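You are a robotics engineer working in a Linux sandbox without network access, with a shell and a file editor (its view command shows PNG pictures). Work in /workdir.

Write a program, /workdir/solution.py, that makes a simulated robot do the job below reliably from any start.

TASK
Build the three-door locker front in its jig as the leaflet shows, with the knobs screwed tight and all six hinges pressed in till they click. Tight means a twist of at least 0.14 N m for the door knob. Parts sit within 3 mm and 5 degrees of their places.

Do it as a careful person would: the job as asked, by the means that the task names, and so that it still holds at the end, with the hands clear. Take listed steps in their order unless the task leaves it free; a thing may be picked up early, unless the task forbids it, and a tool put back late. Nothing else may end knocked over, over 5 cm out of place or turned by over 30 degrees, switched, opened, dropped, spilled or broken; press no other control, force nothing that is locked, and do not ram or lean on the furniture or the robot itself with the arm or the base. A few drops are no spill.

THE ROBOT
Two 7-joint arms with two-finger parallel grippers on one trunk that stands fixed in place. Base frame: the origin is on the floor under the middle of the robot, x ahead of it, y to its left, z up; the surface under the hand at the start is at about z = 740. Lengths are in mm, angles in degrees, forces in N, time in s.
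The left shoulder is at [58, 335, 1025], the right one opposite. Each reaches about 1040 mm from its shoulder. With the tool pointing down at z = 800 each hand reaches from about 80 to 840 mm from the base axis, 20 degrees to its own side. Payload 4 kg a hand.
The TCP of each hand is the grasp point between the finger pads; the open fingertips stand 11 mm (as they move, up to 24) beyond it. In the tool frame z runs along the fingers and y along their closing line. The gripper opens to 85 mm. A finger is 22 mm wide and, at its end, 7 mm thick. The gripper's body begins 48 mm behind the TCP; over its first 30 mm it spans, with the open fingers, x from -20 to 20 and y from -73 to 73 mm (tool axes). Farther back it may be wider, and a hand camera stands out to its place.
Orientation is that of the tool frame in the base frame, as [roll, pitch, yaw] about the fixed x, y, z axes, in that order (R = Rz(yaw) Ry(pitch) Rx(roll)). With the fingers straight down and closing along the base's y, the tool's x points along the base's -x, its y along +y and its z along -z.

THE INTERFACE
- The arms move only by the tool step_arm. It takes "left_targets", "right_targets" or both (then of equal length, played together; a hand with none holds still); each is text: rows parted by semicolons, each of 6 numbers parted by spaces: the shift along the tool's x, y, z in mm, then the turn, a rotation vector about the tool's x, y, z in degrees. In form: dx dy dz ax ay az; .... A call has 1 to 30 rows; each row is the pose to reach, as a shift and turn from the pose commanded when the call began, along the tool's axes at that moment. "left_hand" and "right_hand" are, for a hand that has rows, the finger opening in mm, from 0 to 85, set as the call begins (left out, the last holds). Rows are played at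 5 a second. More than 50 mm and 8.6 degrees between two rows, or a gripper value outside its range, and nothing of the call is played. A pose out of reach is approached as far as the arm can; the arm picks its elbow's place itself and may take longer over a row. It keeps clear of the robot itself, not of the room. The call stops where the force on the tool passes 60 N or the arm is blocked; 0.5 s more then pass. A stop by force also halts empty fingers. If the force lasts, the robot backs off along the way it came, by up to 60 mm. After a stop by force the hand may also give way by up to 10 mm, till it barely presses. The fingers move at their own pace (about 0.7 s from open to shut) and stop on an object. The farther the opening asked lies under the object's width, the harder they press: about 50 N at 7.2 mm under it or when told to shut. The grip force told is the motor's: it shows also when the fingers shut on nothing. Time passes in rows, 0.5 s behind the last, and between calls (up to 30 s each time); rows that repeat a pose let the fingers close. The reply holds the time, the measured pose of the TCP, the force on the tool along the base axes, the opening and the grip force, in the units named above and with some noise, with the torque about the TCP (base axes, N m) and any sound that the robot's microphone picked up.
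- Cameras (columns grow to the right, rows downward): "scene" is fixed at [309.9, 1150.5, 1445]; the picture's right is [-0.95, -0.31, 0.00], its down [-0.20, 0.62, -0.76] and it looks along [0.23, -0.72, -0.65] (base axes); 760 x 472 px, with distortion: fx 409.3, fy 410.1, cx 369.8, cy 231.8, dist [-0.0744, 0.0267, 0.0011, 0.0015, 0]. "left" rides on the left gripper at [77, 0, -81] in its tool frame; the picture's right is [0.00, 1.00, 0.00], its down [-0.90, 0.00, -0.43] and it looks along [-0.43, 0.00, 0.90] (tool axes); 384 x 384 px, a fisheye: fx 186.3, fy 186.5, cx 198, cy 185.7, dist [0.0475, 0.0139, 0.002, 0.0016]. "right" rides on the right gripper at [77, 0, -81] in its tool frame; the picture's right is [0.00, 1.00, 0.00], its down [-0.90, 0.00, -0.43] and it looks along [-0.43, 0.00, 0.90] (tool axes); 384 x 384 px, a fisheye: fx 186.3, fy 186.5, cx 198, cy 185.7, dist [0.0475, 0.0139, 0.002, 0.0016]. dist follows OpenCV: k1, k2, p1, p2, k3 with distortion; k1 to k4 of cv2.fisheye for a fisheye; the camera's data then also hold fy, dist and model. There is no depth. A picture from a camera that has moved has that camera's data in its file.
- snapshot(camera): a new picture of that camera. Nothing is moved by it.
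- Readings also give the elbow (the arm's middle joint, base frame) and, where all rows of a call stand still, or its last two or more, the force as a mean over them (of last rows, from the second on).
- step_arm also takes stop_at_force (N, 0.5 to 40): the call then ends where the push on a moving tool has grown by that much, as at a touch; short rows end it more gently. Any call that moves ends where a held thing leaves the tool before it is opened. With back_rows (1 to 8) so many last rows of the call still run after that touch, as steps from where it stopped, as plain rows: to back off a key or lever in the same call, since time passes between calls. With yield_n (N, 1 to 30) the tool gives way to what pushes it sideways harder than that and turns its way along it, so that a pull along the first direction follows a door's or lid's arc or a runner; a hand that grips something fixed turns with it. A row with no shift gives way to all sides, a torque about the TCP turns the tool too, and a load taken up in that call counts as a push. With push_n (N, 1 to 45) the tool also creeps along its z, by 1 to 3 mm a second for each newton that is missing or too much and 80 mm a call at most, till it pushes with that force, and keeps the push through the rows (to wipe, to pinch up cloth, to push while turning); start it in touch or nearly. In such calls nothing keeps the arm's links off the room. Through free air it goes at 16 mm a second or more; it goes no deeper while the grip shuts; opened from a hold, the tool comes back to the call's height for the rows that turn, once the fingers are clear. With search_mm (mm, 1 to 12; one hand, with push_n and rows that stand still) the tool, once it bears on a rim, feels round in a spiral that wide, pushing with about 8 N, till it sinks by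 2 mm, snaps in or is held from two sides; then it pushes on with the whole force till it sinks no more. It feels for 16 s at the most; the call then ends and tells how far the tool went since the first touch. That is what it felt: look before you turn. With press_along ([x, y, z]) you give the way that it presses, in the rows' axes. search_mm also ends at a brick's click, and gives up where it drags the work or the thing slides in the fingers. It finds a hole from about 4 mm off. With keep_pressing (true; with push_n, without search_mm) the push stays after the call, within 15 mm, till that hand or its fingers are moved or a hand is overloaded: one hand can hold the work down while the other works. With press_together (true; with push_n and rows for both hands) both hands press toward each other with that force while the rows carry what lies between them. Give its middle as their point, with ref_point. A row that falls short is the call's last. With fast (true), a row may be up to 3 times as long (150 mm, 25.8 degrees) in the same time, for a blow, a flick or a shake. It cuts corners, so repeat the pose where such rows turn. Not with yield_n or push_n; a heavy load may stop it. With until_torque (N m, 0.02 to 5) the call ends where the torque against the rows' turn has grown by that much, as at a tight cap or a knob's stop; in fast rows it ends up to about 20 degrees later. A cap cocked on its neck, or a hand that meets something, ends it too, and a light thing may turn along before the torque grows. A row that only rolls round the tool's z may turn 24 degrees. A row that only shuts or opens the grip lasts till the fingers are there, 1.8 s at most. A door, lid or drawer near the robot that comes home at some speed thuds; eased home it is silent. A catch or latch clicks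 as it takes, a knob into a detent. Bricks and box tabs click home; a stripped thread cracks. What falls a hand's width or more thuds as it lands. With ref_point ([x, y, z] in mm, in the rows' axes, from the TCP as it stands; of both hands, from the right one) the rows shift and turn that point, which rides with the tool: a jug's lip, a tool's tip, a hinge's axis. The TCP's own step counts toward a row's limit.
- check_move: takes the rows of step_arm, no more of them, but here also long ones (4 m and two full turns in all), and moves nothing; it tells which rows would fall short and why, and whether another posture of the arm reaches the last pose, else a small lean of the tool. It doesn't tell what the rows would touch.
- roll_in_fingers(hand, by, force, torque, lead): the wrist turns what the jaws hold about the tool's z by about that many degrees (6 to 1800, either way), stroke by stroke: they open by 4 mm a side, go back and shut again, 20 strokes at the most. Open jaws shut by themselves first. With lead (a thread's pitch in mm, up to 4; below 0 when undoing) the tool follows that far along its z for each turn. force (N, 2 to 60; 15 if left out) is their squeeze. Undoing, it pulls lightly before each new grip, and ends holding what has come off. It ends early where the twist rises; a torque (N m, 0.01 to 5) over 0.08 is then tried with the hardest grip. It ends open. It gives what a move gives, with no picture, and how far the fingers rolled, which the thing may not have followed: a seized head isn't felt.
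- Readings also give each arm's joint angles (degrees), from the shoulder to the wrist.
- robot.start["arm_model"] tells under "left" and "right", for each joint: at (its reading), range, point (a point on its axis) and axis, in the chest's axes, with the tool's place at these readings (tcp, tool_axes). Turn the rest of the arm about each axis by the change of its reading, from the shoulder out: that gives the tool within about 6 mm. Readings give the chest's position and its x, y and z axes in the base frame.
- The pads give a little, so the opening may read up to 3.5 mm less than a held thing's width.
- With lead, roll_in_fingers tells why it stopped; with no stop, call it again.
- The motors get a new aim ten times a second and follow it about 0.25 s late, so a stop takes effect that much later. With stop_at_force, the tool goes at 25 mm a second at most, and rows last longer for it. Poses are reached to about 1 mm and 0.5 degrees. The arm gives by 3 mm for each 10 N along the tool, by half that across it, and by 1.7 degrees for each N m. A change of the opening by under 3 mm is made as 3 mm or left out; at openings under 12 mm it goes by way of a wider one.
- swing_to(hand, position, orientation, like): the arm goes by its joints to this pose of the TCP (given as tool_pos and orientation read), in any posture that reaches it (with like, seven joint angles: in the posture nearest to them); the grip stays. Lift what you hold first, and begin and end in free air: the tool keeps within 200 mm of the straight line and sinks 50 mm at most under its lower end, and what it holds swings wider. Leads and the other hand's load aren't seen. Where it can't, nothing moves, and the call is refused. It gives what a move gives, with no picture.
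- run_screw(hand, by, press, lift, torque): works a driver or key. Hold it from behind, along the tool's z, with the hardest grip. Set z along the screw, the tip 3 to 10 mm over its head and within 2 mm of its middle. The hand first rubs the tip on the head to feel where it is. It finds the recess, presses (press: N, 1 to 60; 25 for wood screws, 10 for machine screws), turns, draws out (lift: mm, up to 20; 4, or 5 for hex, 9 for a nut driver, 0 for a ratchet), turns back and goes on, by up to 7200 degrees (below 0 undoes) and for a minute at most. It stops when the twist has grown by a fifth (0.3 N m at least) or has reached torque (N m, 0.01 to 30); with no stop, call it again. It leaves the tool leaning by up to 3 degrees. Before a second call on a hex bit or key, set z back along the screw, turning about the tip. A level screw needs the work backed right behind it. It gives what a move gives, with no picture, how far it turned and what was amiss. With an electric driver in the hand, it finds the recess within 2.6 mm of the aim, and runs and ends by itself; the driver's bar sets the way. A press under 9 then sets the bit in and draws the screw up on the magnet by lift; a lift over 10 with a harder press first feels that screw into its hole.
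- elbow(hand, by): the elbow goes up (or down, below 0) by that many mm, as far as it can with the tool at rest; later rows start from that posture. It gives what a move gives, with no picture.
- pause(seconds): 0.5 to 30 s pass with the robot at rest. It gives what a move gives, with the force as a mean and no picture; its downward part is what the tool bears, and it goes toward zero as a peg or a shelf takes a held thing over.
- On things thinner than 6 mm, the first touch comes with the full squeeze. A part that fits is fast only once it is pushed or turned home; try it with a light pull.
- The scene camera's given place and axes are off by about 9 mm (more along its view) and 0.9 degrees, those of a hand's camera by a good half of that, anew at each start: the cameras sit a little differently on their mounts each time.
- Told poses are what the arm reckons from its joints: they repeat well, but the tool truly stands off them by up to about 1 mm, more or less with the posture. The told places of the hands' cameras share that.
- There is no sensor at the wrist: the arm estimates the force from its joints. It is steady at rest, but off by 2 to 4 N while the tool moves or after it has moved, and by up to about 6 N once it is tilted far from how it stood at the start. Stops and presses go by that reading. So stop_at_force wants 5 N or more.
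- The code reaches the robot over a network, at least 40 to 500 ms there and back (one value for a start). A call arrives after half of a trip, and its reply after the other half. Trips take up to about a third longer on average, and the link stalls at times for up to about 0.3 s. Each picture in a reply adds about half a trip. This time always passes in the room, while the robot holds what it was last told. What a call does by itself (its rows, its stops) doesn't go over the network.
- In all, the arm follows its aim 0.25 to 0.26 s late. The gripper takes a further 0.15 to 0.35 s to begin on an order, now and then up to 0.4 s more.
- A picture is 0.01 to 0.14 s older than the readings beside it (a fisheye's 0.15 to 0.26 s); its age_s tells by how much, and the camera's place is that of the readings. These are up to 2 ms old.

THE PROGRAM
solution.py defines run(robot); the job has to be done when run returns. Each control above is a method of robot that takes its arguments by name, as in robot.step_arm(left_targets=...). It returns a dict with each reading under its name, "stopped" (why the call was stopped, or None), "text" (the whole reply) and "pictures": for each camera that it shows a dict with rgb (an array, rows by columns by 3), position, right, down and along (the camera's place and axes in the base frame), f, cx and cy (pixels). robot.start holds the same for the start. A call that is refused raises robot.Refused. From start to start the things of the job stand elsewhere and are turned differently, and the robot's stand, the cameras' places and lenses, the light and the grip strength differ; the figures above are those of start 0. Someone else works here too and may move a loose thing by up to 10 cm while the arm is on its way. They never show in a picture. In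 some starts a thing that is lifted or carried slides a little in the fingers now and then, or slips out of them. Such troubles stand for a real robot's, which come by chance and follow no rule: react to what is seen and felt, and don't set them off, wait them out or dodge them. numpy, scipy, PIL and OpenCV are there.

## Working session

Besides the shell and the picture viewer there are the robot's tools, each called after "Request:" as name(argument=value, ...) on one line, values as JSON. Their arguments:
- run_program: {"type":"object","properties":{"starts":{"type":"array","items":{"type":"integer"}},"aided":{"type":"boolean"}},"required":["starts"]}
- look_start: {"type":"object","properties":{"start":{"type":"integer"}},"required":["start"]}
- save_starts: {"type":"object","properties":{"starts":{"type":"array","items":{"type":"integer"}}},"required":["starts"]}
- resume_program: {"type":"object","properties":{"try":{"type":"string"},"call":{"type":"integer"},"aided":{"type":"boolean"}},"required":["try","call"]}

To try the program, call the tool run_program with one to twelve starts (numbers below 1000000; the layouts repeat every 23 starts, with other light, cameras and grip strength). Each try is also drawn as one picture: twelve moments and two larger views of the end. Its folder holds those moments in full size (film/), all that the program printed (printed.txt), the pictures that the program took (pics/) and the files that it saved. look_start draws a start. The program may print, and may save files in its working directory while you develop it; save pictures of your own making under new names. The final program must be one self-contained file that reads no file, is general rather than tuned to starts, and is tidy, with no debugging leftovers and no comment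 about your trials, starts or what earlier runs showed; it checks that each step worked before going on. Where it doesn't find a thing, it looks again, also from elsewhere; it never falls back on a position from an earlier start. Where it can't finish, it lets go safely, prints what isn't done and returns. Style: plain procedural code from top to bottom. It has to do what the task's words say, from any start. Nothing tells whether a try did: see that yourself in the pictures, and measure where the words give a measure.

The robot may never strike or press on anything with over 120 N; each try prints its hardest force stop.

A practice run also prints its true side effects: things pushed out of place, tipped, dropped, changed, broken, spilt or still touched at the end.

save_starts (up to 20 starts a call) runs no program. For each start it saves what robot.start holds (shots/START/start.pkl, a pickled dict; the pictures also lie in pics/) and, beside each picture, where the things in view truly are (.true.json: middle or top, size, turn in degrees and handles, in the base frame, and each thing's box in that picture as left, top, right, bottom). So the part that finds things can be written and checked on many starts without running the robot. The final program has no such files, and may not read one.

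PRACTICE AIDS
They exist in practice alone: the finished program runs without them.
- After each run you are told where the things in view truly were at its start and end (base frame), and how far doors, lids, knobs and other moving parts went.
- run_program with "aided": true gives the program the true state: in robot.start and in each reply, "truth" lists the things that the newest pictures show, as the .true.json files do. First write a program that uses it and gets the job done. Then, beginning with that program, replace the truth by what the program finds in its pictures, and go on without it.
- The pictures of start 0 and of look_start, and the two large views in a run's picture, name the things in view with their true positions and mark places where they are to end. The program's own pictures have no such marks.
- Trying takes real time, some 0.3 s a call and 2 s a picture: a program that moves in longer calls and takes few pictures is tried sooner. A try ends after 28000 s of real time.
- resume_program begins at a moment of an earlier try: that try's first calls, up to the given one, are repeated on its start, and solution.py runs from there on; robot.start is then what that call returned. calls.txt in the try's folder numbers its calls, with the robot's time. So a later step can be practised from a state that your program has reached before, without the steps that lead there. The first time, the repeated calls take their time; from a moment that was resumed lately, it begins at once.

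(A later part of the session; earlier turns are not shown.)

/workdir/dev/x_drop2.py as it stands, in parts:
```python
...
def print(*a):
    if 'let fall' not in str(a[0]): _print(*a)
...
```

Request:
run_program(starts=[701,702,703,704,705,706,707,708,709,710,711])

```text
start 701: the program ran to its end; ended at 1836 s after 658 calls; force stops 0; side effects: none; picture: runs/036_start701/film.png
truly, at the start (base frame, mm): plain rail middle [349.0, 297.0, 749.0], turned 93.0 degrees; drilled rail middle [433.0, 232.0, 749.0], turned -92.0 degrees; stile middle [825.0, 661.0, 749.0], turned 171.0 degrees; stile middle [766.0, 373.0, 749.0], turned 11.0 degrees; stile middle [771.0, 119.0, 749.0], turned -5.0 degrees; stile middle [888.0, -155.0, 749.0], turned -35.0 degrees; locker door middle [430.0, 738.0, 777.0], turned -88.0 degrees; locker door middle [744.0, 696.0, 765.0], turned -113.0 degrees; locker door middle [590.0, -218.0, 777.0], turned -88.0 degrees; door knob middle [776.0, -186.0, 753.0], turned -105.0 degrees; door knob middle [722.0, -136.0, 753.0], turned -61.0 degrees; door knob middle [732.0, -271.0, 753.0], turned -79.0 degrees; knock-in hinge middle [375.0, -156.0, 755.0], turned -90.0 degrees; knock-in hinge middle [375.0, -218.0, 755.0], turned -90.0 degrees; knock-in hinge middle [375.0, -280.0, 755.0], turned -90.0 degrees; knock-in hinge middle [449.0, -156.0, 755.0], turned -90.0 degrees
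truly, at the end (base frame, mm): plain rail middle [507.0, 260.0, 758.0], turned 90.0 degrees; drilled rail middle [693.0, 260.0, 758.0], turned -90.0 degrees; stile middle [600.0, 554.0, 758.0], turned 90.0 degrees; stile middle [600.0, 358.0, 758.0], turned 90.0 degrees; stile middle [600.0, -34.0, 758.0], turned -90.0 degrees; stile middle [599.0, 162.0, 758.0], turned -90.0 degrees; locker door middle [600.0, 456.0, 763.0], turned -90.0 degrees; locker door middle [600.0, 260.0, 763.0], turned -90.0 degrees; locker door middle [600.0, 64.0, 763.0], turned -90.0 degrees; door knob middle [554.0, 456.0, 780.0], turned 134.0 degrees; door knob middle [554.0, 64.0, 780.0], turned -61.0 degrees; door knob middle [554.0, 260.0, 780.0], turned -84.0 degrees; knock-in hinge middle [675.0, 408.0, 768.0], turned -89.0 degrees; knock-in hinge middle [675.0, 504.0, 768.0], turned -89.0 degrees; knock-in hinge middle [675.0, 212.0, 768.0], turned -89.0 degrees; knock-in hinge middle [675.0, 308.0, 768.0], turned -89.0 degrees
Setback: the fingers missed a knob.
Setback: the left hand did not get where it was sent (stopped in row 7 (left hand): the held thing left the tool; the commanded pose is now the measured one).
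Setback: a hinge did not come up with the fingers.
The locker front is built.

start 702: the program ran to its end; ended at 1633 s after 553 calls; force stops 0; side effects: none; picture: runs/036_start702/film.png
truly, at the start (base frame, mm): plain rail middle [284.0, 121.0, 749.0], turned -90.0 degrees; drilled rail middle [382.0, 144.0, 749.0], turned -91.0 degrees; stile middle [754.0, 565.0, 749.0], turned 180.0 degrees; stile middle [720.0, 303.0, 749.0], turned 5.0 degrees; stile middle [713.0, 27.0, 749.0], turned 1.0 degrees; stile middle [811.0, -171.0, 749.0], turned 103.0 degrees; locker door middle [380.0, 638.0, 777.0], turned -88.0 degrees; locker door middle [570.0, 638.0, 777.0], turned -93.0 degrees; locker door middle [540.0, -318.0, 777.0], turned -88.0 degrees; door knob middle [649.0, -218.0, 753.0], turned -91.0 degrees; door knob middle [653.0, -292.0, 753.0], turned -60.0 degrees; door knob middle [749.0, -396.0, 753.0], turned -109.0 degrees; knock-in hinge middle [325.0, -256.0, 755.0], turned -90.0 degrees; knock-in hinge middle [325.0, -318.0, 755.0], turned -90.0 degrees; knock-in hinge middle [325.0, -380.0, 755.0], turned -90.0 degrees; knock-in hinge middle [399.0, -256.0, 755.0], turned -90.0 degrees
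truly, at the end (base frame, mm): plain rail middle [457.0, 161.0, 758.0], turned -90.0 degrees; drilled rail middle [643.0, 160.0, 758.0], turned -90.0 degrees; stile middle [550.0, 454.0, 758.0], turned 90.0 degrees; stile middle [549.0, 258.0, 758.0], turned 90.0 degrees; stile middle [550.0, 62.0, 758.0], turned 90.0 degrees; stile middle [550.0, -134.0, 758.0], turned 90.0 degrees; locker door middle [550.0, 356.0, 763.0], turned -90.0 degrees; locker door middle [550.0, 160.0, 763.0], turned -90.0 degrees; locker door middle [550.0, -36.0, 763.0], turned -90.0 degrees; door knob middle [504.0, 160.0, 780.0], turned -89.0 degrees; door knob middle [504.0, -36.0, 780.0], turned -59.0 degrees; door knob middle [504.0, 356.0, 780.0], turned -119.0 degrees; knock-in hinge middle [625.0, 404.0, 768.0], turned -89.0 degrees; knock-in hinge middle [625.0, 308.0, 768.0], turned -91.0 degrees; knock-in hinge middle [625.0, 12.0, 768.0], turned -90.0 degrees; knock-in hinge middle [625.0, 208.0, 768.0], turned -90.0 degrees
Setback: a stile does not sit in the fingers as it should.
The locker front is built.

start 703: the program ran to its end; ended at 1744 s after 546 calls; force stops 0; side effects: none; picture: runs/036_start703/film.png
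truly, at the start (base frame, mm): plain rail middle [364.0, 281.0, 749.0], turned -89.0 degrees; drilled rail middle [432.0, 277.0, 749.0], turned -89.0 degrees; stile middle [820.0, 697.0, 749.0], turned -156.0 degrees; stile middle [772.0, 441.0, 749.0], turned -10.0 degrees; stile middle [766.0, 175.0, 749.0], turned -3.0 degrees; stile middle [815.0, -262.0, 749.0], turned 172.0 degrees; locker door middle [430.0, 738.0, 777.0], turned -88.0 degrees; locker door middle [620.0, 738.0, 777.0], turned -93.0 degrees; locker door middle [590.0, -218.0, 777.0], turned -88.0 degrees; door knob middle [840.0, -62.0, 753.0], turned 179.0 degrees; door knob middle [728.0, -156.0, 753.0], turned -90.0 degrees; door knob middle [670.0, -335.0, 753.0], turned -85.0 degrees; knock-in hinge middle [375.0, -156.0, 755.0], turned -90.0 degrees; knock-in hinge middle [375.0, -218.0, 755.0], turned -90.0 degrees; knock-in hinge middle [375.0, -280.0, 755.0], turned -90.0 degrees; knock-in hinge middle [449.0, -156.0, 755.0], turned -90.0 degrees
truly, at the end (base frame, mm): plain rail middle [506.0, 261.0, 758.0], turned -90.0 degrees; drilled rail middle [693.0, 260.0, 758.0], turned -90.0 degrees; stile middle [600.0, -34.0, 758.0], turned 90.0 degrees; stile middle [599.0, 358.0, 758.0], turned -90.0 degrees; stile middle [599.0, 162.0, 758.0], turned 90.0 degrees; stile middle [599.0, 555.0, 758.0], turned -90.0 degrees; locker door middle [600.0, 260.0, 763.0], turned -90.0 degrees; locker door middle [600.0, 456.0, 763.0], turned -90.0 degrees; locker door middle [601.0, 65.0, 763.0], turned -90.0 degrees; door knob middle [554.0, 457.0, 780.0], turned 143.0 degrees; door knob middle [554.0, 260.0, 780.0], turned -89.0 degrees; door knob middle [555.0, 65.0, 780.0], turned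 -86.0 degrees; knock-in hinge middle [675.0, 308.0, 768.0], turned -90.0 degrees; knock-in hinge middle [675.0, 408.0, 768.0], turned -89.0 degrees; knock-in hinge middle [675.0, 504.0, 768.0], turned -90.0 degrees; knock-in hinge middle [675.0, 212.0, 768.0], turned -90.0 degrees
The locker front is built.

start 704: the program ran to its end; ended at 1646 s after 555 calls; force stops 0; side effects: none; picture: runs/036_start704/film.png
truly, at the start (base frame, mm): plain rail middle [299.0, 214.0, 749.0], turned -91.0 degrees; drilled rail middle [384.0, 208.0, 749.0], turned 89.0 degrees; stile middle [831.0, 652.0, 749.0], turned 56.0 degrees; stile middle [832.0, 513.0, 749.0], turned 104.0 degrees; stile middle [710.0, 97.0, 749.0], turned -2.0 degrees; stile middle [805.0, -208.0, 749.0], turned 21.0 degrees; locker door middle [380.0, 688.0, 777.0], turned -88.0 degrees; locker door middle [570.0, 688.0, 777.0], turned -93.0 degrees; locker door middle [540.0, -268.0, 777.0], turned -88.0 degrees; door knob middle [708.0, -134.0, 753.0], turned -80.0 degrees; door knob middle [697.0, -215.0, 753.0], turned -110.0 degrees; door knob middle [673.0, -292.0, 753.0], turned -113.0 degrees; knock-in hinge middle [325.0, -206.0, 755.0], turned -90.0 degrees; knock-in hinge middle [325.0, -268.0, 755.0], turned -90.0 degrees; knock-in hinge middle [325.0, -330.0, 755.0], turned -90.0 degrees; knock-in hinge middle [399.0, -206.0, 755.0], turned -90.0 degrees
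truly, at the end (base frame, mm): plain rail middle [457.0, 210.0, 758.0], turned -90.0 degrees; drilled rail middle [643.0, 210.0, 758.0], turned -90.0 degrees; stile middle [550.0, 504.0, 758.0], turned 90.0 degrees; stile middle [550.0, 308.0, 758.0], turned 90.0 degrees; stile middle [550.0, 112.0, 758.0], turned 90.0 degrees; stile middle [549.0, -84.0, 758.0], turned -90.0 degrees; locker door middle [550.0, 210.0, 763.0], turned -90.0 degrees; locker door middle [550.0, 406.0, 763.0], turned -90.0 degrees; locker door middle [550.0, 14.0, 763.0], turned -90.0 degrees; door knob middle [504.0, 210.0, 780.0], turned -78.0 degrees; door knob middle [504.0, 406.0, 780.0], turned -110.0 degrees; door knob middle [504.0, 14.0, 780.0], turned -112.0 degrees; knock-in hinge middle [625.0, 454.0, 768.0], turned -90.0 degrees; knock-in hinge middle [625.0, 358.0, 768.0], turned -90.0 degrees; knock-in hinge middle [625.0, 62.0, 768.0], turned -91.0 degrees; knock-in hinge middle [625.0, 258.0, 768.0], turned -91.0 degrees
Setback: a stile did not come up with the fingers.
The locker front is built.

start 705: the program ran to its end; ended at 1611 s after 548 calls; force stops 0; side effects: none; picture: runs/036_start705/film.png
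truly, at the start (base frame, mm): plain rail middle [290.0, 327.0, 749.0], turned -90.0 degrees; drilled rail middle [380.0, 319.0, 749.0], turned -88.0 degrees; stile middle [769.0, 679.0, 749.0], turned -134.0 degrees; stile middle [730.0, 433.0, 749.0], turned -4.0 degrees; stile middle [722.0, 185.0, 749.0], turned -3.0 degrees; stile middle [814.0, -8.0, 749.0], turned 69.0 degrees; locker door middle [380.0, 788.0, 777.0], turned -88.0 degrees; locker door middle [570.0, 788.0, 777.0], turned -93.0 degrees; locker door middle [540.0, -168.0, 777.0], turned -88.0 degrees; door knob middle [751.0, -123.0, 753.0], turned -77.0 degrees; door knob middle [739.0, -176.0, 753.0], turned -68.0 degrees; door knob middle [747.0, -253.0, 753.0], turned -86.0 degrees; knock-in hinge middle [325.0, -106.0, 755.0], turned -90.0 degrees; knock-in hinge middle [325.0, -168.0, 755.0], turned -90.0 degrees; knock-in hinge middle [325.0, -230.0, 755.0], turned -90.0 degrees; knock-in hinge middle [399.0, -106.0, 755.0], turned -90.0 degrees
truly, at the end (base frame, mm): plain rail middle [456.0, 311.0, 758.0], turned -90.0 degrees; drilled rail middle [643.0, 311.0, 758.0], turned -90.0 degrees; stile middle [549.0, 605.0, 758.0], turned -90.0 degrees; stile middle [551.0, 408.0, 758.0], turned -90.0 degrees; stile middle [551.0, 212.0, 758.0], turned 90.0 degrees; stile middle [550.0, 16.0, 758.0], turned 90.0 degrees; locker door middle [550.0, 311.0, 763.0], turned -90.0 degrees; locker door middle [550.0, 506.0, 763.0], turned -90.0 degrees; locker door middle [550.0, 115.0, 763.0], turned -90.0 degrees; door knob middle [504.0, 506.0, 780.0], turned -75.0 degrees; door knob middle [504.0, 311.0, 780.0], turned -69.0 degrees; knock-in hinge middle [625.0, 459.0, 768.0],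 turned -89.0 degrees; knock-in hinge middle [625.0, 359.0, 768.0], turned -91.0 degrees; knock-in hinge middle [625.0, 555.0, 768.0], turned -90.0 degrees; knock-in hinge middle [625.0, 263.0, 768.0], turned -90.0 degrees; knock-in hinge middle [625.0, 163.0, 768.0], turned -90.0 degrees
Setback: the fingers missed a knob.
The locker front is built.

start 706: the program ran to its end; ended at 1556 s after 526 calls; force stops 0; side effects: none; picture: runs/036_start706/film.png
truly, at the start (base frame, mm): plain rail middle [349.0, 200.0, 749.0], turned -88.0 degrees; drilled rail middle [434.0, 248.0, 749.0], turned -87.0 degrees; stile middle [811.0, 583.0, 749.0], turned 160.0 degrees; stile middle [766.0, 335.0, 749.0], turned -8.0 degrees; stile middle [781.0, 36.0, 749.0], turned 5.0 degrees; stile middle [828.0, -242.0, 749.0], turned -31.0 degrees; locker door middle [430.0, 688.0, 777.0], turned -88.0 degrees; locker door middle [620.0, 688.0, 777.0], turned -93.0 degrees; locker door middle [590.0, -268.0, 777.0], turned -88.0 degrees; door knob middle [714.0, -168.0, 753.0], turned -65.0 degrees; door knob middle [718.0, -259.0, 753.0], turned -45.0 degrees; door knob middle [711.0, -340.0, 753.0], turned -112.0 degrees; knock-in hinge middle [375.0, -206.0, 755.0], turned -90.0 degrees; knock-in hinge middle [375.0, -268.0, 755.0], turned -90.0 degrees; knock-in hinge middle [375.0, -330.0, 755.0], turned -90.0 degrees; knock-in hinge middle [449.0, -206.0, 755.0], turned -90.0 degrees
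truly, at the end (base frame, mm): plain rail middle [507.0, 210.0, 758.0], turned -90.0 degrees; drilled rail middle [693.0, 210.0, 758.0], turned -90.0 degrees; stile middle [600.0, 505.0, 758.0], turned 90.0 degrees; stile middle [600.0, 308.0, 758.0], turned -90.0 degrees; stile middle [600.0, -84.0, 758.0], turned 90.0 degrees; stile middle [600.0, 112.0, 758.0], turned -90.0 degrees; locker door middle [600.0, 210.0, 763.0], turned -90.0 degrees; locker door middle [601.0, 406.0, 763.0], turned -90.0 degrees; locker door middle [600.0, 15.0, 764.0], turned -90.0 degrees; door knob middle [555.0, 406.0, 780.0], turned -63.0 degrees; door knob middle [554.0, 210.0, 780.0], turned -43.0 degrees; knock-in hinge middle [675.0, 358.0, 768.0], turned -89.0 degrees; knock-in hinge middle [675.0, 454.0, 768.0], turned -90.0 degrees; knock-in hinge middle [675.0, 258.0, 768.0], turned -90.0 degrees; knock-in hinge middle [675.0, 162.0, 768.0], turned -91.0 degrees
The locker front is built.

start 707: the program ran to its end; ended at 2356 s after 907 calls; force stops 0; side effects: none; picture: runs/036_start707/film.png
truly, at the start (base frame, mm): plain rail middle [419.0, 185.0, 749.0], turned -90.0 degrees; drilled rail middle [491.0, 120.0, 749.0], turned -88.0 degrees; stile middle [890.0, 539.0, 749.0], turned -74.0 degrees; stile middle [855.0, 335.0, 749.0], turned -2.0 degrees; stile middle [973.0, -185.0, 749.0], turned -8.0 degrees; stile middle [845.0, -199.0, 749.0], turned 13.0 degrees; locker door middle [480.0, 638.0, 777.0], turned -88.0 degrees; locker door middle [670.0, 638.0, 777.0], turned -93.0 degrees; locker door middle [640.0, -318.0, 777.0], turned -88.0 degrees; door knob middle [750.0, -245.0, 753.0], turned 21.0 degrees; door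 knob middle [766.0, -324.0, 753.0], turned -94.0 degrees; door knob middle [734.0, -434.0, 753.0], turned -86.0 degrees; knock-in hinge middle [425.0, -256.0, 755.0], turned -90.0 degrees; knock-in hinge middle [425.0, -318.0, 755.0], turned -90.0 degrees; knock-in hinge middle [425.0, -380.0, 755.0], turned -90.0 degrees; knock-in hinge middle [499.0, -256.0, 755.0], turned -90.0 degrees
truly, at the end (base frame, mm): plain rail middle [557.0, 161.0, 758.0], turned -90.0 degrees; drilled rail middle [743.0, 160.0, 758.0], turned -90.0 degrees; stile middle [650.0, 454.0, 758.0], turned -90.0 degrees; stile middle [650.0, 258.0, 758.0], turned 90.0 degrees; stile middle [650.0, -134.0, 758.0], turned -90.0 degrees; stile middle [650.0, 62.0, 758.0], turned 90.0 degrees; locker door middle [650.0, 356.0, 763.0], turned -90.0 degrees; locker door middle [650.0, 160.0, 763.0], turned -90.0 degrees; locker door middle [650.0, -36.0, 763.0], turned -90.0 degrees; door knob middle [604.0, -36.0, 780.0], turned 21.0 degrees; door knob middle [604.0, 356.0, 780.0], turned 172.0 degrees; door knob middle [604.0, 160.0, 780.0], turned -99.0 degrees; knock-in hinge middle [725.0, 404.0, 768.0], turned -89.0 degrees; knock-in hinge middle [725.0, 308.0, 768.0], turned -90.0 degrees; knock-in hinge middle [725.0, 112.0, 768.0], turned -90.0 degrees; knock-in hinge middle [725.0, 208.0, 768.0], turned -89.0 degrees
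Setback: the fingers met something at a stile.
Setback: the right hand did not get where it was sent (stopped in row 9 (right hand): the held thing left the tool; the commanded pose is now the measured one).
Setback: a knob is not where it was.
Setback: a knob is not where it was.
Setback: the right hand did not get where it was sent (stopped in row 5 (right hand): the held thing left the tool; the commanded pose is now the measured one).
Setback: the right hand did not get where it was sent (stopped in row 16 (right hand): the held thing left the tool; the commanded pose is now the measured one).
Setback: a knob did not come up with the fingers.
Setback: the left hand did not get where it was sent (stopped in row 5 (left hand): the held thing left the tool; the commanded pose is now the measured one).
Setback: a hinge is not where it was.
Setback: a hinge is not where it was.
The locker front is built.

start 708: the program ran to its end; ended at 1575 s after 546 calls; force stops 0; side effects: none; picture: runs/036_start708/film.png
truly, at the start (base frame, mm): plain rail middle [300.0, 299.0, 749.0], turned -88.0 degrees; drilled rail middle [396.0, 241.0, 749.0], turned -90.0 degrees; stile middle [855.0, 659.0, 749.0], turned 18.0 degrees; stile middle [749.0, 379.0, 749.0], turned -6.0 degrees; stile middle [724.0, 107.0, 749.0], turned 2.0 degrees; stile middle [729.0, -210.0, 749.0], turned -175.0 degrees; locker door middle [380.0, 738.0, 777.0], turned -88.0 degrees; locker door middle [570.0, 738.0, 777.0], turned -93.0 degrees; locker door middle [540.0, -218.0, 777.0], turned -88.0 degrees; door knob middle [661.0, -154.0, 753.0], turned -76.0 degrees; door knob middle [651.0, -208.0, 753.0], turned -89.0 degrees; door knob middle [662.0,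 -271.0, 753.0], turned -156.0 degrees; knock-in hinge middle [325.0, -156.0, 755.0], turned -90.0 degrees; knock-in hinge middle [325.0, -218.0, 755.0], turned -90.0 degrees; knock-in hinge middle [325.0, -280.0, 755.0], turned -90.0 degrees; knock-in hinge middle [399.0, -156.0, 755.0], turned -90.0 degrees
truly, at the end (base frame, mm): plain rail middle [456.0, 261.0, 758.0], turned -90.0 degrees; drilled rail middle [643.0, 260.0, 758.0], turned -90.0 degrees; stile middle [551.0, 555.0, 758.0], turned -90.0 degrees; stile middle [550.0, 358.0, 758.0], turned -90.0 degrees; stile middle [550.0, 162.0, 758.0], turned 90.0 degrees; stile middle [551.0, -34.0, 758.0], turned -90.0 degrees; locker door middle [550.0, 261.0, 763.0], turned -90.0 degrees; locker door middle [550.0, 457.0, 763.0], turned -90.0 degrees; locker door middle [550.0, 65.0, 763.0], turned -90.0 degrees; door knob middle [504.0, 456.0, 780.0], turned -74.0 degrees; door knob middle [504.0, 65.0, 780.0], turned -89.0 degrees; door knob middle [504.0, 261.0, 780.0], turned -155.0 degrees; knock-in hinge middle [625.0, 408.0, 768.0], turned -90.0 degrees; knock-in hinge middle [625.0, 504.0, 768.0], turned -91.0 degrees; knock-in hinge middle [625.0, 308.0, 768.0], turned -89.0 degrees; knock-in hinge middle [625.0, 16.0, 768.0], turned -90.0 degrees
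The locker front is built.

start 709: the program ran to its end; ended at 1604 s after 549 calls; force stops 0; side effects: none; picture: runs/036_start709/film.png
truly, at the start (base frame, mm): plain rail middle [309.0, 225.0, 749.0], turned -92.0 degrees; drilled rail middle [389.0, 244.0, 749.0], turned -87.0 degrees; stile middle [724.0, 716.0, 749.0], turned -9.0 degrees; stile middle [729.0, 379.0, 749.0], turned -14.0 degrees; stile middle [744.0, 140.0, 749.0], turned -16.0 degrees; stile middle [788.0, -128.0, 749.0], turned -45.0 degrees; locker door middle [380.0, 738.0, 777.0], turned -88.0 degrees; locker door middle [570.0, 738.0, 777.0], turned -93.0 degrees; locker door middle [540.0, -218.0, 777.0], turned -88.0 degrees; door knob middle [656.0, -118.0, 753.0], turned -122.0 degrees; door knob middle [651.0, -191.0, 753.0], turned 162.0 degrees; door knob middle [685.0, -290.0, 753.0], turned -81.0 degrees; knock-in hinge middle [325.0, -156.0, 755.0], turned -90.0 degrees; knock-in hinge middle [325.0, -218.0, 755.0], turned -90.0 degrees; knock-in hinge middle [325.0, -280.0, 755.0], turned -90.0 degrees; knock-in hinge middle [399.0, -156.0, 755.0], turned -90.0 degrees
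truly, at the end (base frame, mm): plain rail middle [456.0, 261.0, 758.0], turned -90.0 degrees; drilled rail middle [643.0, 260.0, 758.0], turned -90.0 degrees; stile middle [549.0, 555.0, 758.0], turned -90.0 degrees; stile middle [550.0, 358.0, 758.0], turned -90.0 degrees; stile middle [549.0, 162.0, 758.0], turned -90.0 degrees; stile middle [549.0, -34.0, 758.0], turned -90.0 degrees; locker door middle [550.0, 261.0, 763.0], turned -90.0 degrees; locker door middle [550.0, 457.0, 763.0], turned -90.0 degrees; locker door middle [550.0, 65.0, 763.0], turned -90.0 degrees; door knob middle [504.0, 456.0, 780.0], turned -121.0 degrees; door knob middle [504.0, 65.0, 780.0], turned 163.0 degrees; door knob middle [504.0, 261.0, 780.0], turned -80.0 degrees; knock-in hinge middle [625.0, 408.0, 768.0], turned -90.0 degrees; knock-in hinge middle [625.0, 504.0, 768.0], turned -90.0 degrees; knock-in hinge middle [625.0, 308.0, 768.0], turned -90.0 degrees; knock-in hinge middle [625.0, 212.0, 768.0], turned -90.0 degrees
Setback: a stile does not sit in the fingers as it should.
The locker front is built.

start 710: the program ran to its end; ended at 1510 s after 534 calls; force stops 0; side effects: none; picture: runs/036_start710/film.png
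truly, at the start (base frame, mm): plain rail middle [253.0, 199.0, 749.0], turned -87.0 degrees; drilled rail middle [346.0, 206.0, 749.0], turned -90.0 degrees; stile middle [674.0, 654.0, 749.0], turned -169.0 degrees; stile middle [683.0, 379.0, 749.0], turned -15.0 degrees; stile middle [679.0, 52.0, 749.0], turned 10.0 degrees; stile middle [739.0, -205.0, 749.0], turned -137.0 degrees; locker door middle [330.0, 688.0, 777.0], turned -88.0 degrees; locker door middle [520.0, 688.0, 777.0], turned -93.0 degrees; locker door middle [490.0, -268.0, 777.0], turned -88.0 degrees; door knob middle [602.0, -190.0, 753.0], turned -1.0 degrees; door knob middle [618.0, -255.0, 753.0], turned -92.0 degrees; door knob middle [637.0, -331.0, 753.0], turned -93.0 degrees; knock-in hinge middle [275.0, -206.0, 755.0], turned -90.0 degrees; knock-in hinge middle [275.0, -268.0, 755.0], turned -90.0 degrees; knock-in hinge middle [275.0, -330.0, 755.0], turned -90.0 degrees; knock-in hinge middle [349.0, -206.0, 755.0], turned -90.0 degrees
truly, at the end (base frame, mm): plain rail middle [407.0, 211.0, 758.0], turned -90.0 degrees; drilled rail middle [593.0, 210.0, 758.0], turned -90.0 degrees; stile middle [500.0, 505.0, 758.0], turned -90.0 degrees; stile middle [500.0, 308.0, 758.0], turned -90.0 degrees; stile middle [501.0, 112.0, 758.0], turned 90.0 degrees; stile middle [500.0, -84.0, 758.0], turned -90.0 degrees; locker door middle [500.0, 210.0, 763.0], turned -90.0 degrees; locker door middle [500.0, 406.0, 763.0], turned -90.0 degrees; locker door middle [501.0, 14.0, 763.0], turned -90.0 degrees; door knob middle [454.0, 210.0, 780.0], turned -1.0 degrees; door knob middle [455.0, 14.0, 780.0], turned -90.0 degrees; door knob middle [454.0, 407.0, 780.0], turned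 -91.0 degrees; knock-in hinge middle [575.0, 454.0, 768.0], turned -88.0 degrees; knock-in hinge middle [575.0, 358.0, 768.0], turned -89.0 degrees; knock-in hinge middle [575.0, 258.0, 768.0], turned -91.0 degrees; knock-in hinge middle [575.0, 162.0, 768.0], turned -89.0 degrees
Setback: a door does not sit in the fingers as it should.
The locker front is built.

start 711: the program ran to its end; ended at 1705 s after 612 calls; force stops 0; side effects: none; picture: runs/036_start711/film.png
truly, at the start (base frame, mm): plain rail middle [281.0, 481.0, 749.0], turned -88.0 degrees; drilled rail middle [371.0, 266.0, 749.0], turned -89.0 degrees; stile middle [780.0, 619.0, 749.0], turned -123.0 degrees; stile middle [715.0, 397.0, 749.0], turned -5.0 degrees; stile middle [705.0, 128.0, 749.0], turned 5.0 degrees; stile middle [826.0, -80.0, 749.0], turned 30.0 degrees; locker door middle [380.0, 738.0, 777.0], turned -88.0 degrees; locker door middle [570.0, 738.0, 777.0], turned -93.0 degrees; locker door middle [540.0, -218.0, 777.0], turned -88.0 degrees; door knob middle [723.0, -88.0, 753.0], turned -87.0 degrees; door knob middle [666.0, -119.0, 753.0], turned -73.0 degrees; door knob middle [707.0, -174.0, 753.0], turned -102.0 degrees; knock-in hinge middle [325.0, -156.0, 755.0], turned -90.0 degrees; knock-in hinge middle [325.0, -218.0, 755.0], turned -90.0 degrees; knock-in hinge middle [325.0, -280.0, 755.0], turned -90.0 degrees; knock-in hinge middle [399.0, -156.0, 755.0], turned -90.0 degrees
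truly, at the end (base frame, mm): plain rail middle [457.0, 260.0, 758.0], turned -90.0 degrees; drilled rail middle [643.0, 260.0, 758.0], turned -90.0 degrees; stile middle [550.0, 555.0, 758.0], turned -90.0 degrees; stile middle [549.0, 358.0, 758.0], turned -90.0 degrees; stile middle [550.0, 162.0, 758.0], turned 90.0 degrees; stile middle [549.0, -34.0, 758.0], turned 90.0 degrees; locker door middle [550.0, 260.0, 763.0], turned -90.0 degrees; locker door middle [551.0, 456.0, 763.0], turned -90.0 degrees; locker door middle [550.0, 65.0, 763.0], turned -90.0 degrees; door knob middle [505.0, 456.0, 780.0], turned -86.0 degrees; door knob middle [504.0, 65.0, 780.0], turned -73.0 degrees; door knob middle [504.0, 260.0, 780.0], turned -102.0 degrees; knock-in hinge middle [625.0, 504.0, 768.0], turned -90.0 degrees; knock-in hinge middle [625.0, 408.0, 768.0], turned -89.0 degrees; knock-in hinge middle [625.0, 308.0, 768.0], turned -91.0 degrees; knock-in hinge middle [625.0, 212.0, 768.0], turned -90.0 degrees
Setback: a hinge did not come up with the fingers.
Setback: the left hand did not get where it was sent (stopped in row 25 (left hand): the held thing left the tool; the commanded pose is now the measured one).
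The locker front is built.
```

```bash
cd /workdir && ls runs/036_start707 runs/036_start707/film | head -40; cat runs/036_start707/printed.txt; tail -5 runs/036_start707/calls.txt
```

```text
runs/036_start707:
calls.txt
film
film.png
pics
printed.txt
solution.py

runs/036_start707/film:
00_0s.png
01_53s.png
02_129s.png
03_191s.png
04_308s.png
05_483s.png
06_774s.png
07_1039s.png
08_1311s.png
09_1537s.png
10_1920s.png
11_2356s.png
Setback: the fingers met something at a stile.
Setback: the right hand did not get where it was sent (stopped in row 9 (right hand): the held thing left the tool; the commanded pose is now the measured one).
Setback: a knob is not where it was.
Setback: a knob is not where it was.
Setback: the right hand did not get where it was sent (stopped in row 5 (right hand): the held thing left the tool; the commanded pose is now the measured one).
Setback: the right hand did not get where it was sent (stopped in row 16 (right hand): the held thing left the tool; the commanded pose is now the measured one).
Setback: a knob did not come up with the fingers.
Setback: the left hand did not get where it was sent (stopped in row 5 (left hand): the held thing left the tool; the commanded pose is now the measured one).
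Setback: a hinge is not where it was.
Setback: a hinge is not where it was.
The locker front is built.
903 2348.0 s step_arm
904 2349.2 s step_arm
905 2350.9 s step_arm
906 2355.2 s step_arm
907 2356.2 s step_arm
```

View /workdir/runs/036_start707/film.png

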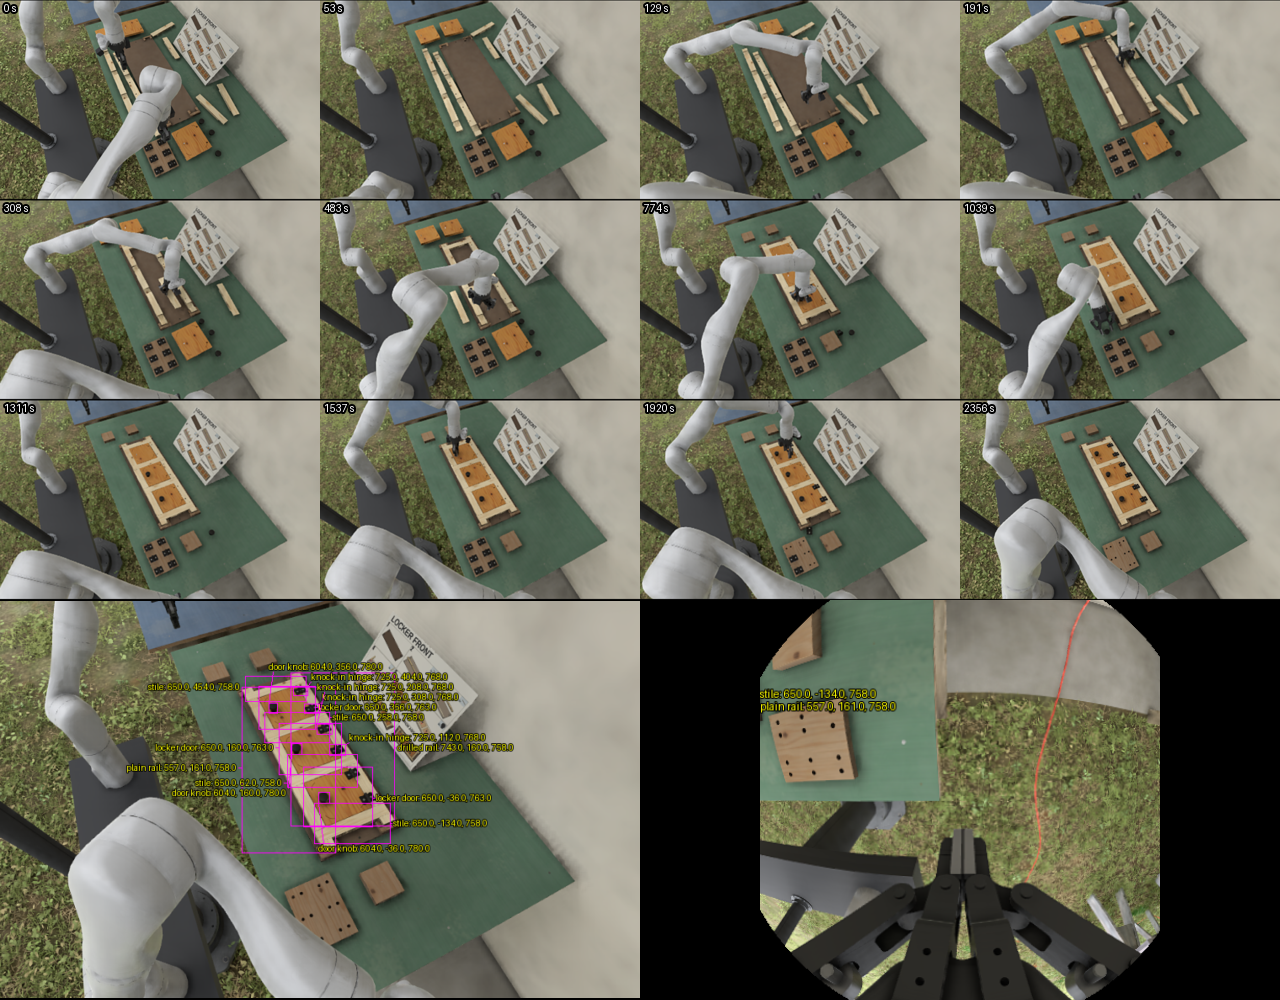

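```bash
cd /workdir && python3 - <<'E'
from PIL import Image, ImageDraw
import glob
ims=[]
for s in range(701,712):
    f=sorted(glob.glob(f'runs/036_start{s}/film/*.png'))[-1]
    im=Image.open(f).convert('RGB'); print(s,f,im.size)
    ims.append((s,im))
W,H=ims[0][1].size
sheet=Image.new('RGB',(3*640,4*398))
for i,(s,im) in enumerate(ims):
    t=im.resize((640,398),Image.LANCZOS); ImageDraw.Draw(t).text((5,5),str(s),fill='red')
    sheet.paste(t,((i%3)*640,(i//3)*398))
sheet.save('/tmp/ends036.png')
E
sed -n 1,140p solution.py
```

```text
701 runs/036_start701/film/11_1836s.png (640, 400)
702 runs/036_start702/film/11_1633s.png (640, 400)
703 runs/036_start703/film/11_1744s.png (640, 400)
704 runs/036_start704/film/11_1646s.png (640, 400)
705 runs/036_start705/film/11_1611s.png (640, 400)
706 runs/036_start706/film/11_1556s.png (640, 400)
707 runs/036_start707/film/11_2356s.png (640, 400)
708 runs/036_start708/film/11_1575s.png (640, 400)
709 runs/036_start709/film/11_1604s.png (640, 400)
710 runs/036_start710/film/11_1510s.png (640, 400)
711 runs/036_start711/film/11_1705s.png (640, 400)
"""Builds the three-door locker front: rails, stiles, doors, knobs, hinges.

Lengths are in mm and angles in degrees. A pose is a 4 x 4 matrix in the base frame. A part's
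frame lies in the middle of its top face, with z up and y along its length.
"""
from itertools import islice, product

import cv2
import numpy as np
from scipy.linalg import expm, logm
from scipy.ndimage import gaussian_filter1d, map_coordinates, spline_filter
from scipy.optimize import least_squares, linear_sum_assignment
from scipy.spatial.transform import Rotation

HANDS = ("left", "right")
SIDE = {"left": 1, "right": -1}
SHOULDER = {"left": np.array([58.0, 335, 1025]), "right": np.array([58.0, -335, 1025])}
UPPER_ARM, FOREARM, WRIST_TO_TCP = 421, 314, 310
REACH = (262, 729)                      # of the wrist from the shoulder
TABLE = 740.0
UP = np.array([0.0, 0, 1])

state = {}


class Trouble(Exception):
    """A step did not work out; the caller may try it again."""


# ------------------------------------------------------------------------------------ geometry

def turn(vector):
    return Rotation.from_rotvec(np.asarray(vector, float), degrees=True).as_matrix()


def frame(position=(0, 0, 0), axes=None):
    pose = np.eye(4)
    pose[:3, 3] = position
    if axes is not None:
        pose[:3, :3] = axes
    return pose


def level(x, y, z, yaw=0.0):
    return frame((x, y, z), turn((0, 0, yaw)))


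def inv(pose):
    return np.linalg.inv(pose)


def carried(pose, points):
    return np.asarray(points, float) @ pose[:3, :3].T + pose[:3, 3]


def shifted(pose, dx=0.0, dy=0.0, dz=0.0):
    return frame((dx, dy, dz)) @ pose


def nudged(pose, six):
    """The pose shifted and turned along its own axes."""
    return pose @ frame(six[:3], turn(six[3:6]))


def between(start, end):
    """The shift and turn that lead from one pose to another, along the first one's axes."""
    step = inv(start) @ end
    return np.r_[step[:3, 3], Rotation.from_matrix(step[:3, :3]).as_rotvec(degrees=True)]


def yaw_of(pose):
    return np.degrees(np.arctan2(pose[1, 0] - pose[0, 1], pose[0, 0] + pose[1, 1]))


def tilt_of(pose):
    return np.degrees(np.arccos(np.clip(pose[2, 2], -1, 1)))


def flattened(pose, z):
    return level(pose[0, 3], pose[1, 3], z, yaw_of(pose))


def gap(first, second):
    return float(np.hypot(*(first[:2, 3] - second[:2, 3])))


def heading(angle):
    return np.array([np.cos(np.radians(angle)), np.sin(np.radians(angle))])


def best_of(results):
    """Of pairs of a pose and its score, the one with the highest score."""
    return max(results, key=lambda result: result[1])


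def wrap(angle, period=360):
    return (angle + period / 2) % period - period / 2


# -------------------------------------------------------------------------------------- motion

FINGERS_DOWN = np.diag([-1.0, 1, -1])


def tool_pose(position, yaw, pitch=0.0, roll=0.0):
    """At yaw 0 the camera is on the robot's side; pitch points the fingers to the camera's side."""
    return frame(position, turn((0, 0, yaw)) @ turn((roll, pitch, 0)) @ FINGERS_DOWN)


def wrist_from_shoulder(hand, pose):
    return pose[:3, 3] - WRIST_TO_TCP * pose[:3, 2] - SHOULDER[hand]


def wrist_twist(hand, pose, near=180):
    """The wrist's twist, which runs from 0 to 360 between its stops, and the yaw that goes with it."""
    arm = wrist_from_shoulder(hand, pose)
    bearing = np.degrees(np.arctan2(arm[1], arm[0]))
    twist = near + wrap(SIDE[hand] * (yaw_of(pose[:3, :3] @ FINGERS_DOWN) - bearing) - near)
    return twist, bearing + SIDE[hand] * twist


def tool_angles(hand, pose, near=180):
    yaw = wrist_twist(hand, pose, near)[1]
    roll, pitch, _ = Rotation.from_matrix(turn((0, 0, -yaw)) @ pose[:3, :3] @ FINGERS_DOWN).as_rotvec(degrees=True)
    return np.array([yaw, pitch, roll])


def wrist_bend(hand, pose):
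    """How far the tool is bent down from the forearm's line, with the elbow up."""
    arm = wrist_from_shoulder(hand, pose)
    span, outward = np.linalg.norm(arm), arm[:2] / np.hypot(*arm[:2])
    at_wrist = np.arccos(np.clip((span ** 2 + FOREARM ** 2 - UPPER_ARM ** 2) / (2 * span * FOREARM), -1, 1))
    return np.degrees(np.arcsin(arm[2] / span) - at_wrist - np.arctan2(pose[2, 2], pose[:2, 2] @ outward))


def reaches(hand, pose, spare=0):
    arm = wrist_from_shoulder(hand, pose)
    return (REACH[0] + spare <= np.linalg.norm(arm) <= REACH[1] - spare and arm[0] > 60
            and 4 < wrist_bend(hand, pose) < 112 and abs(wrist_twist(hand, pose)[0] - 180) <= 155 - spare)
```

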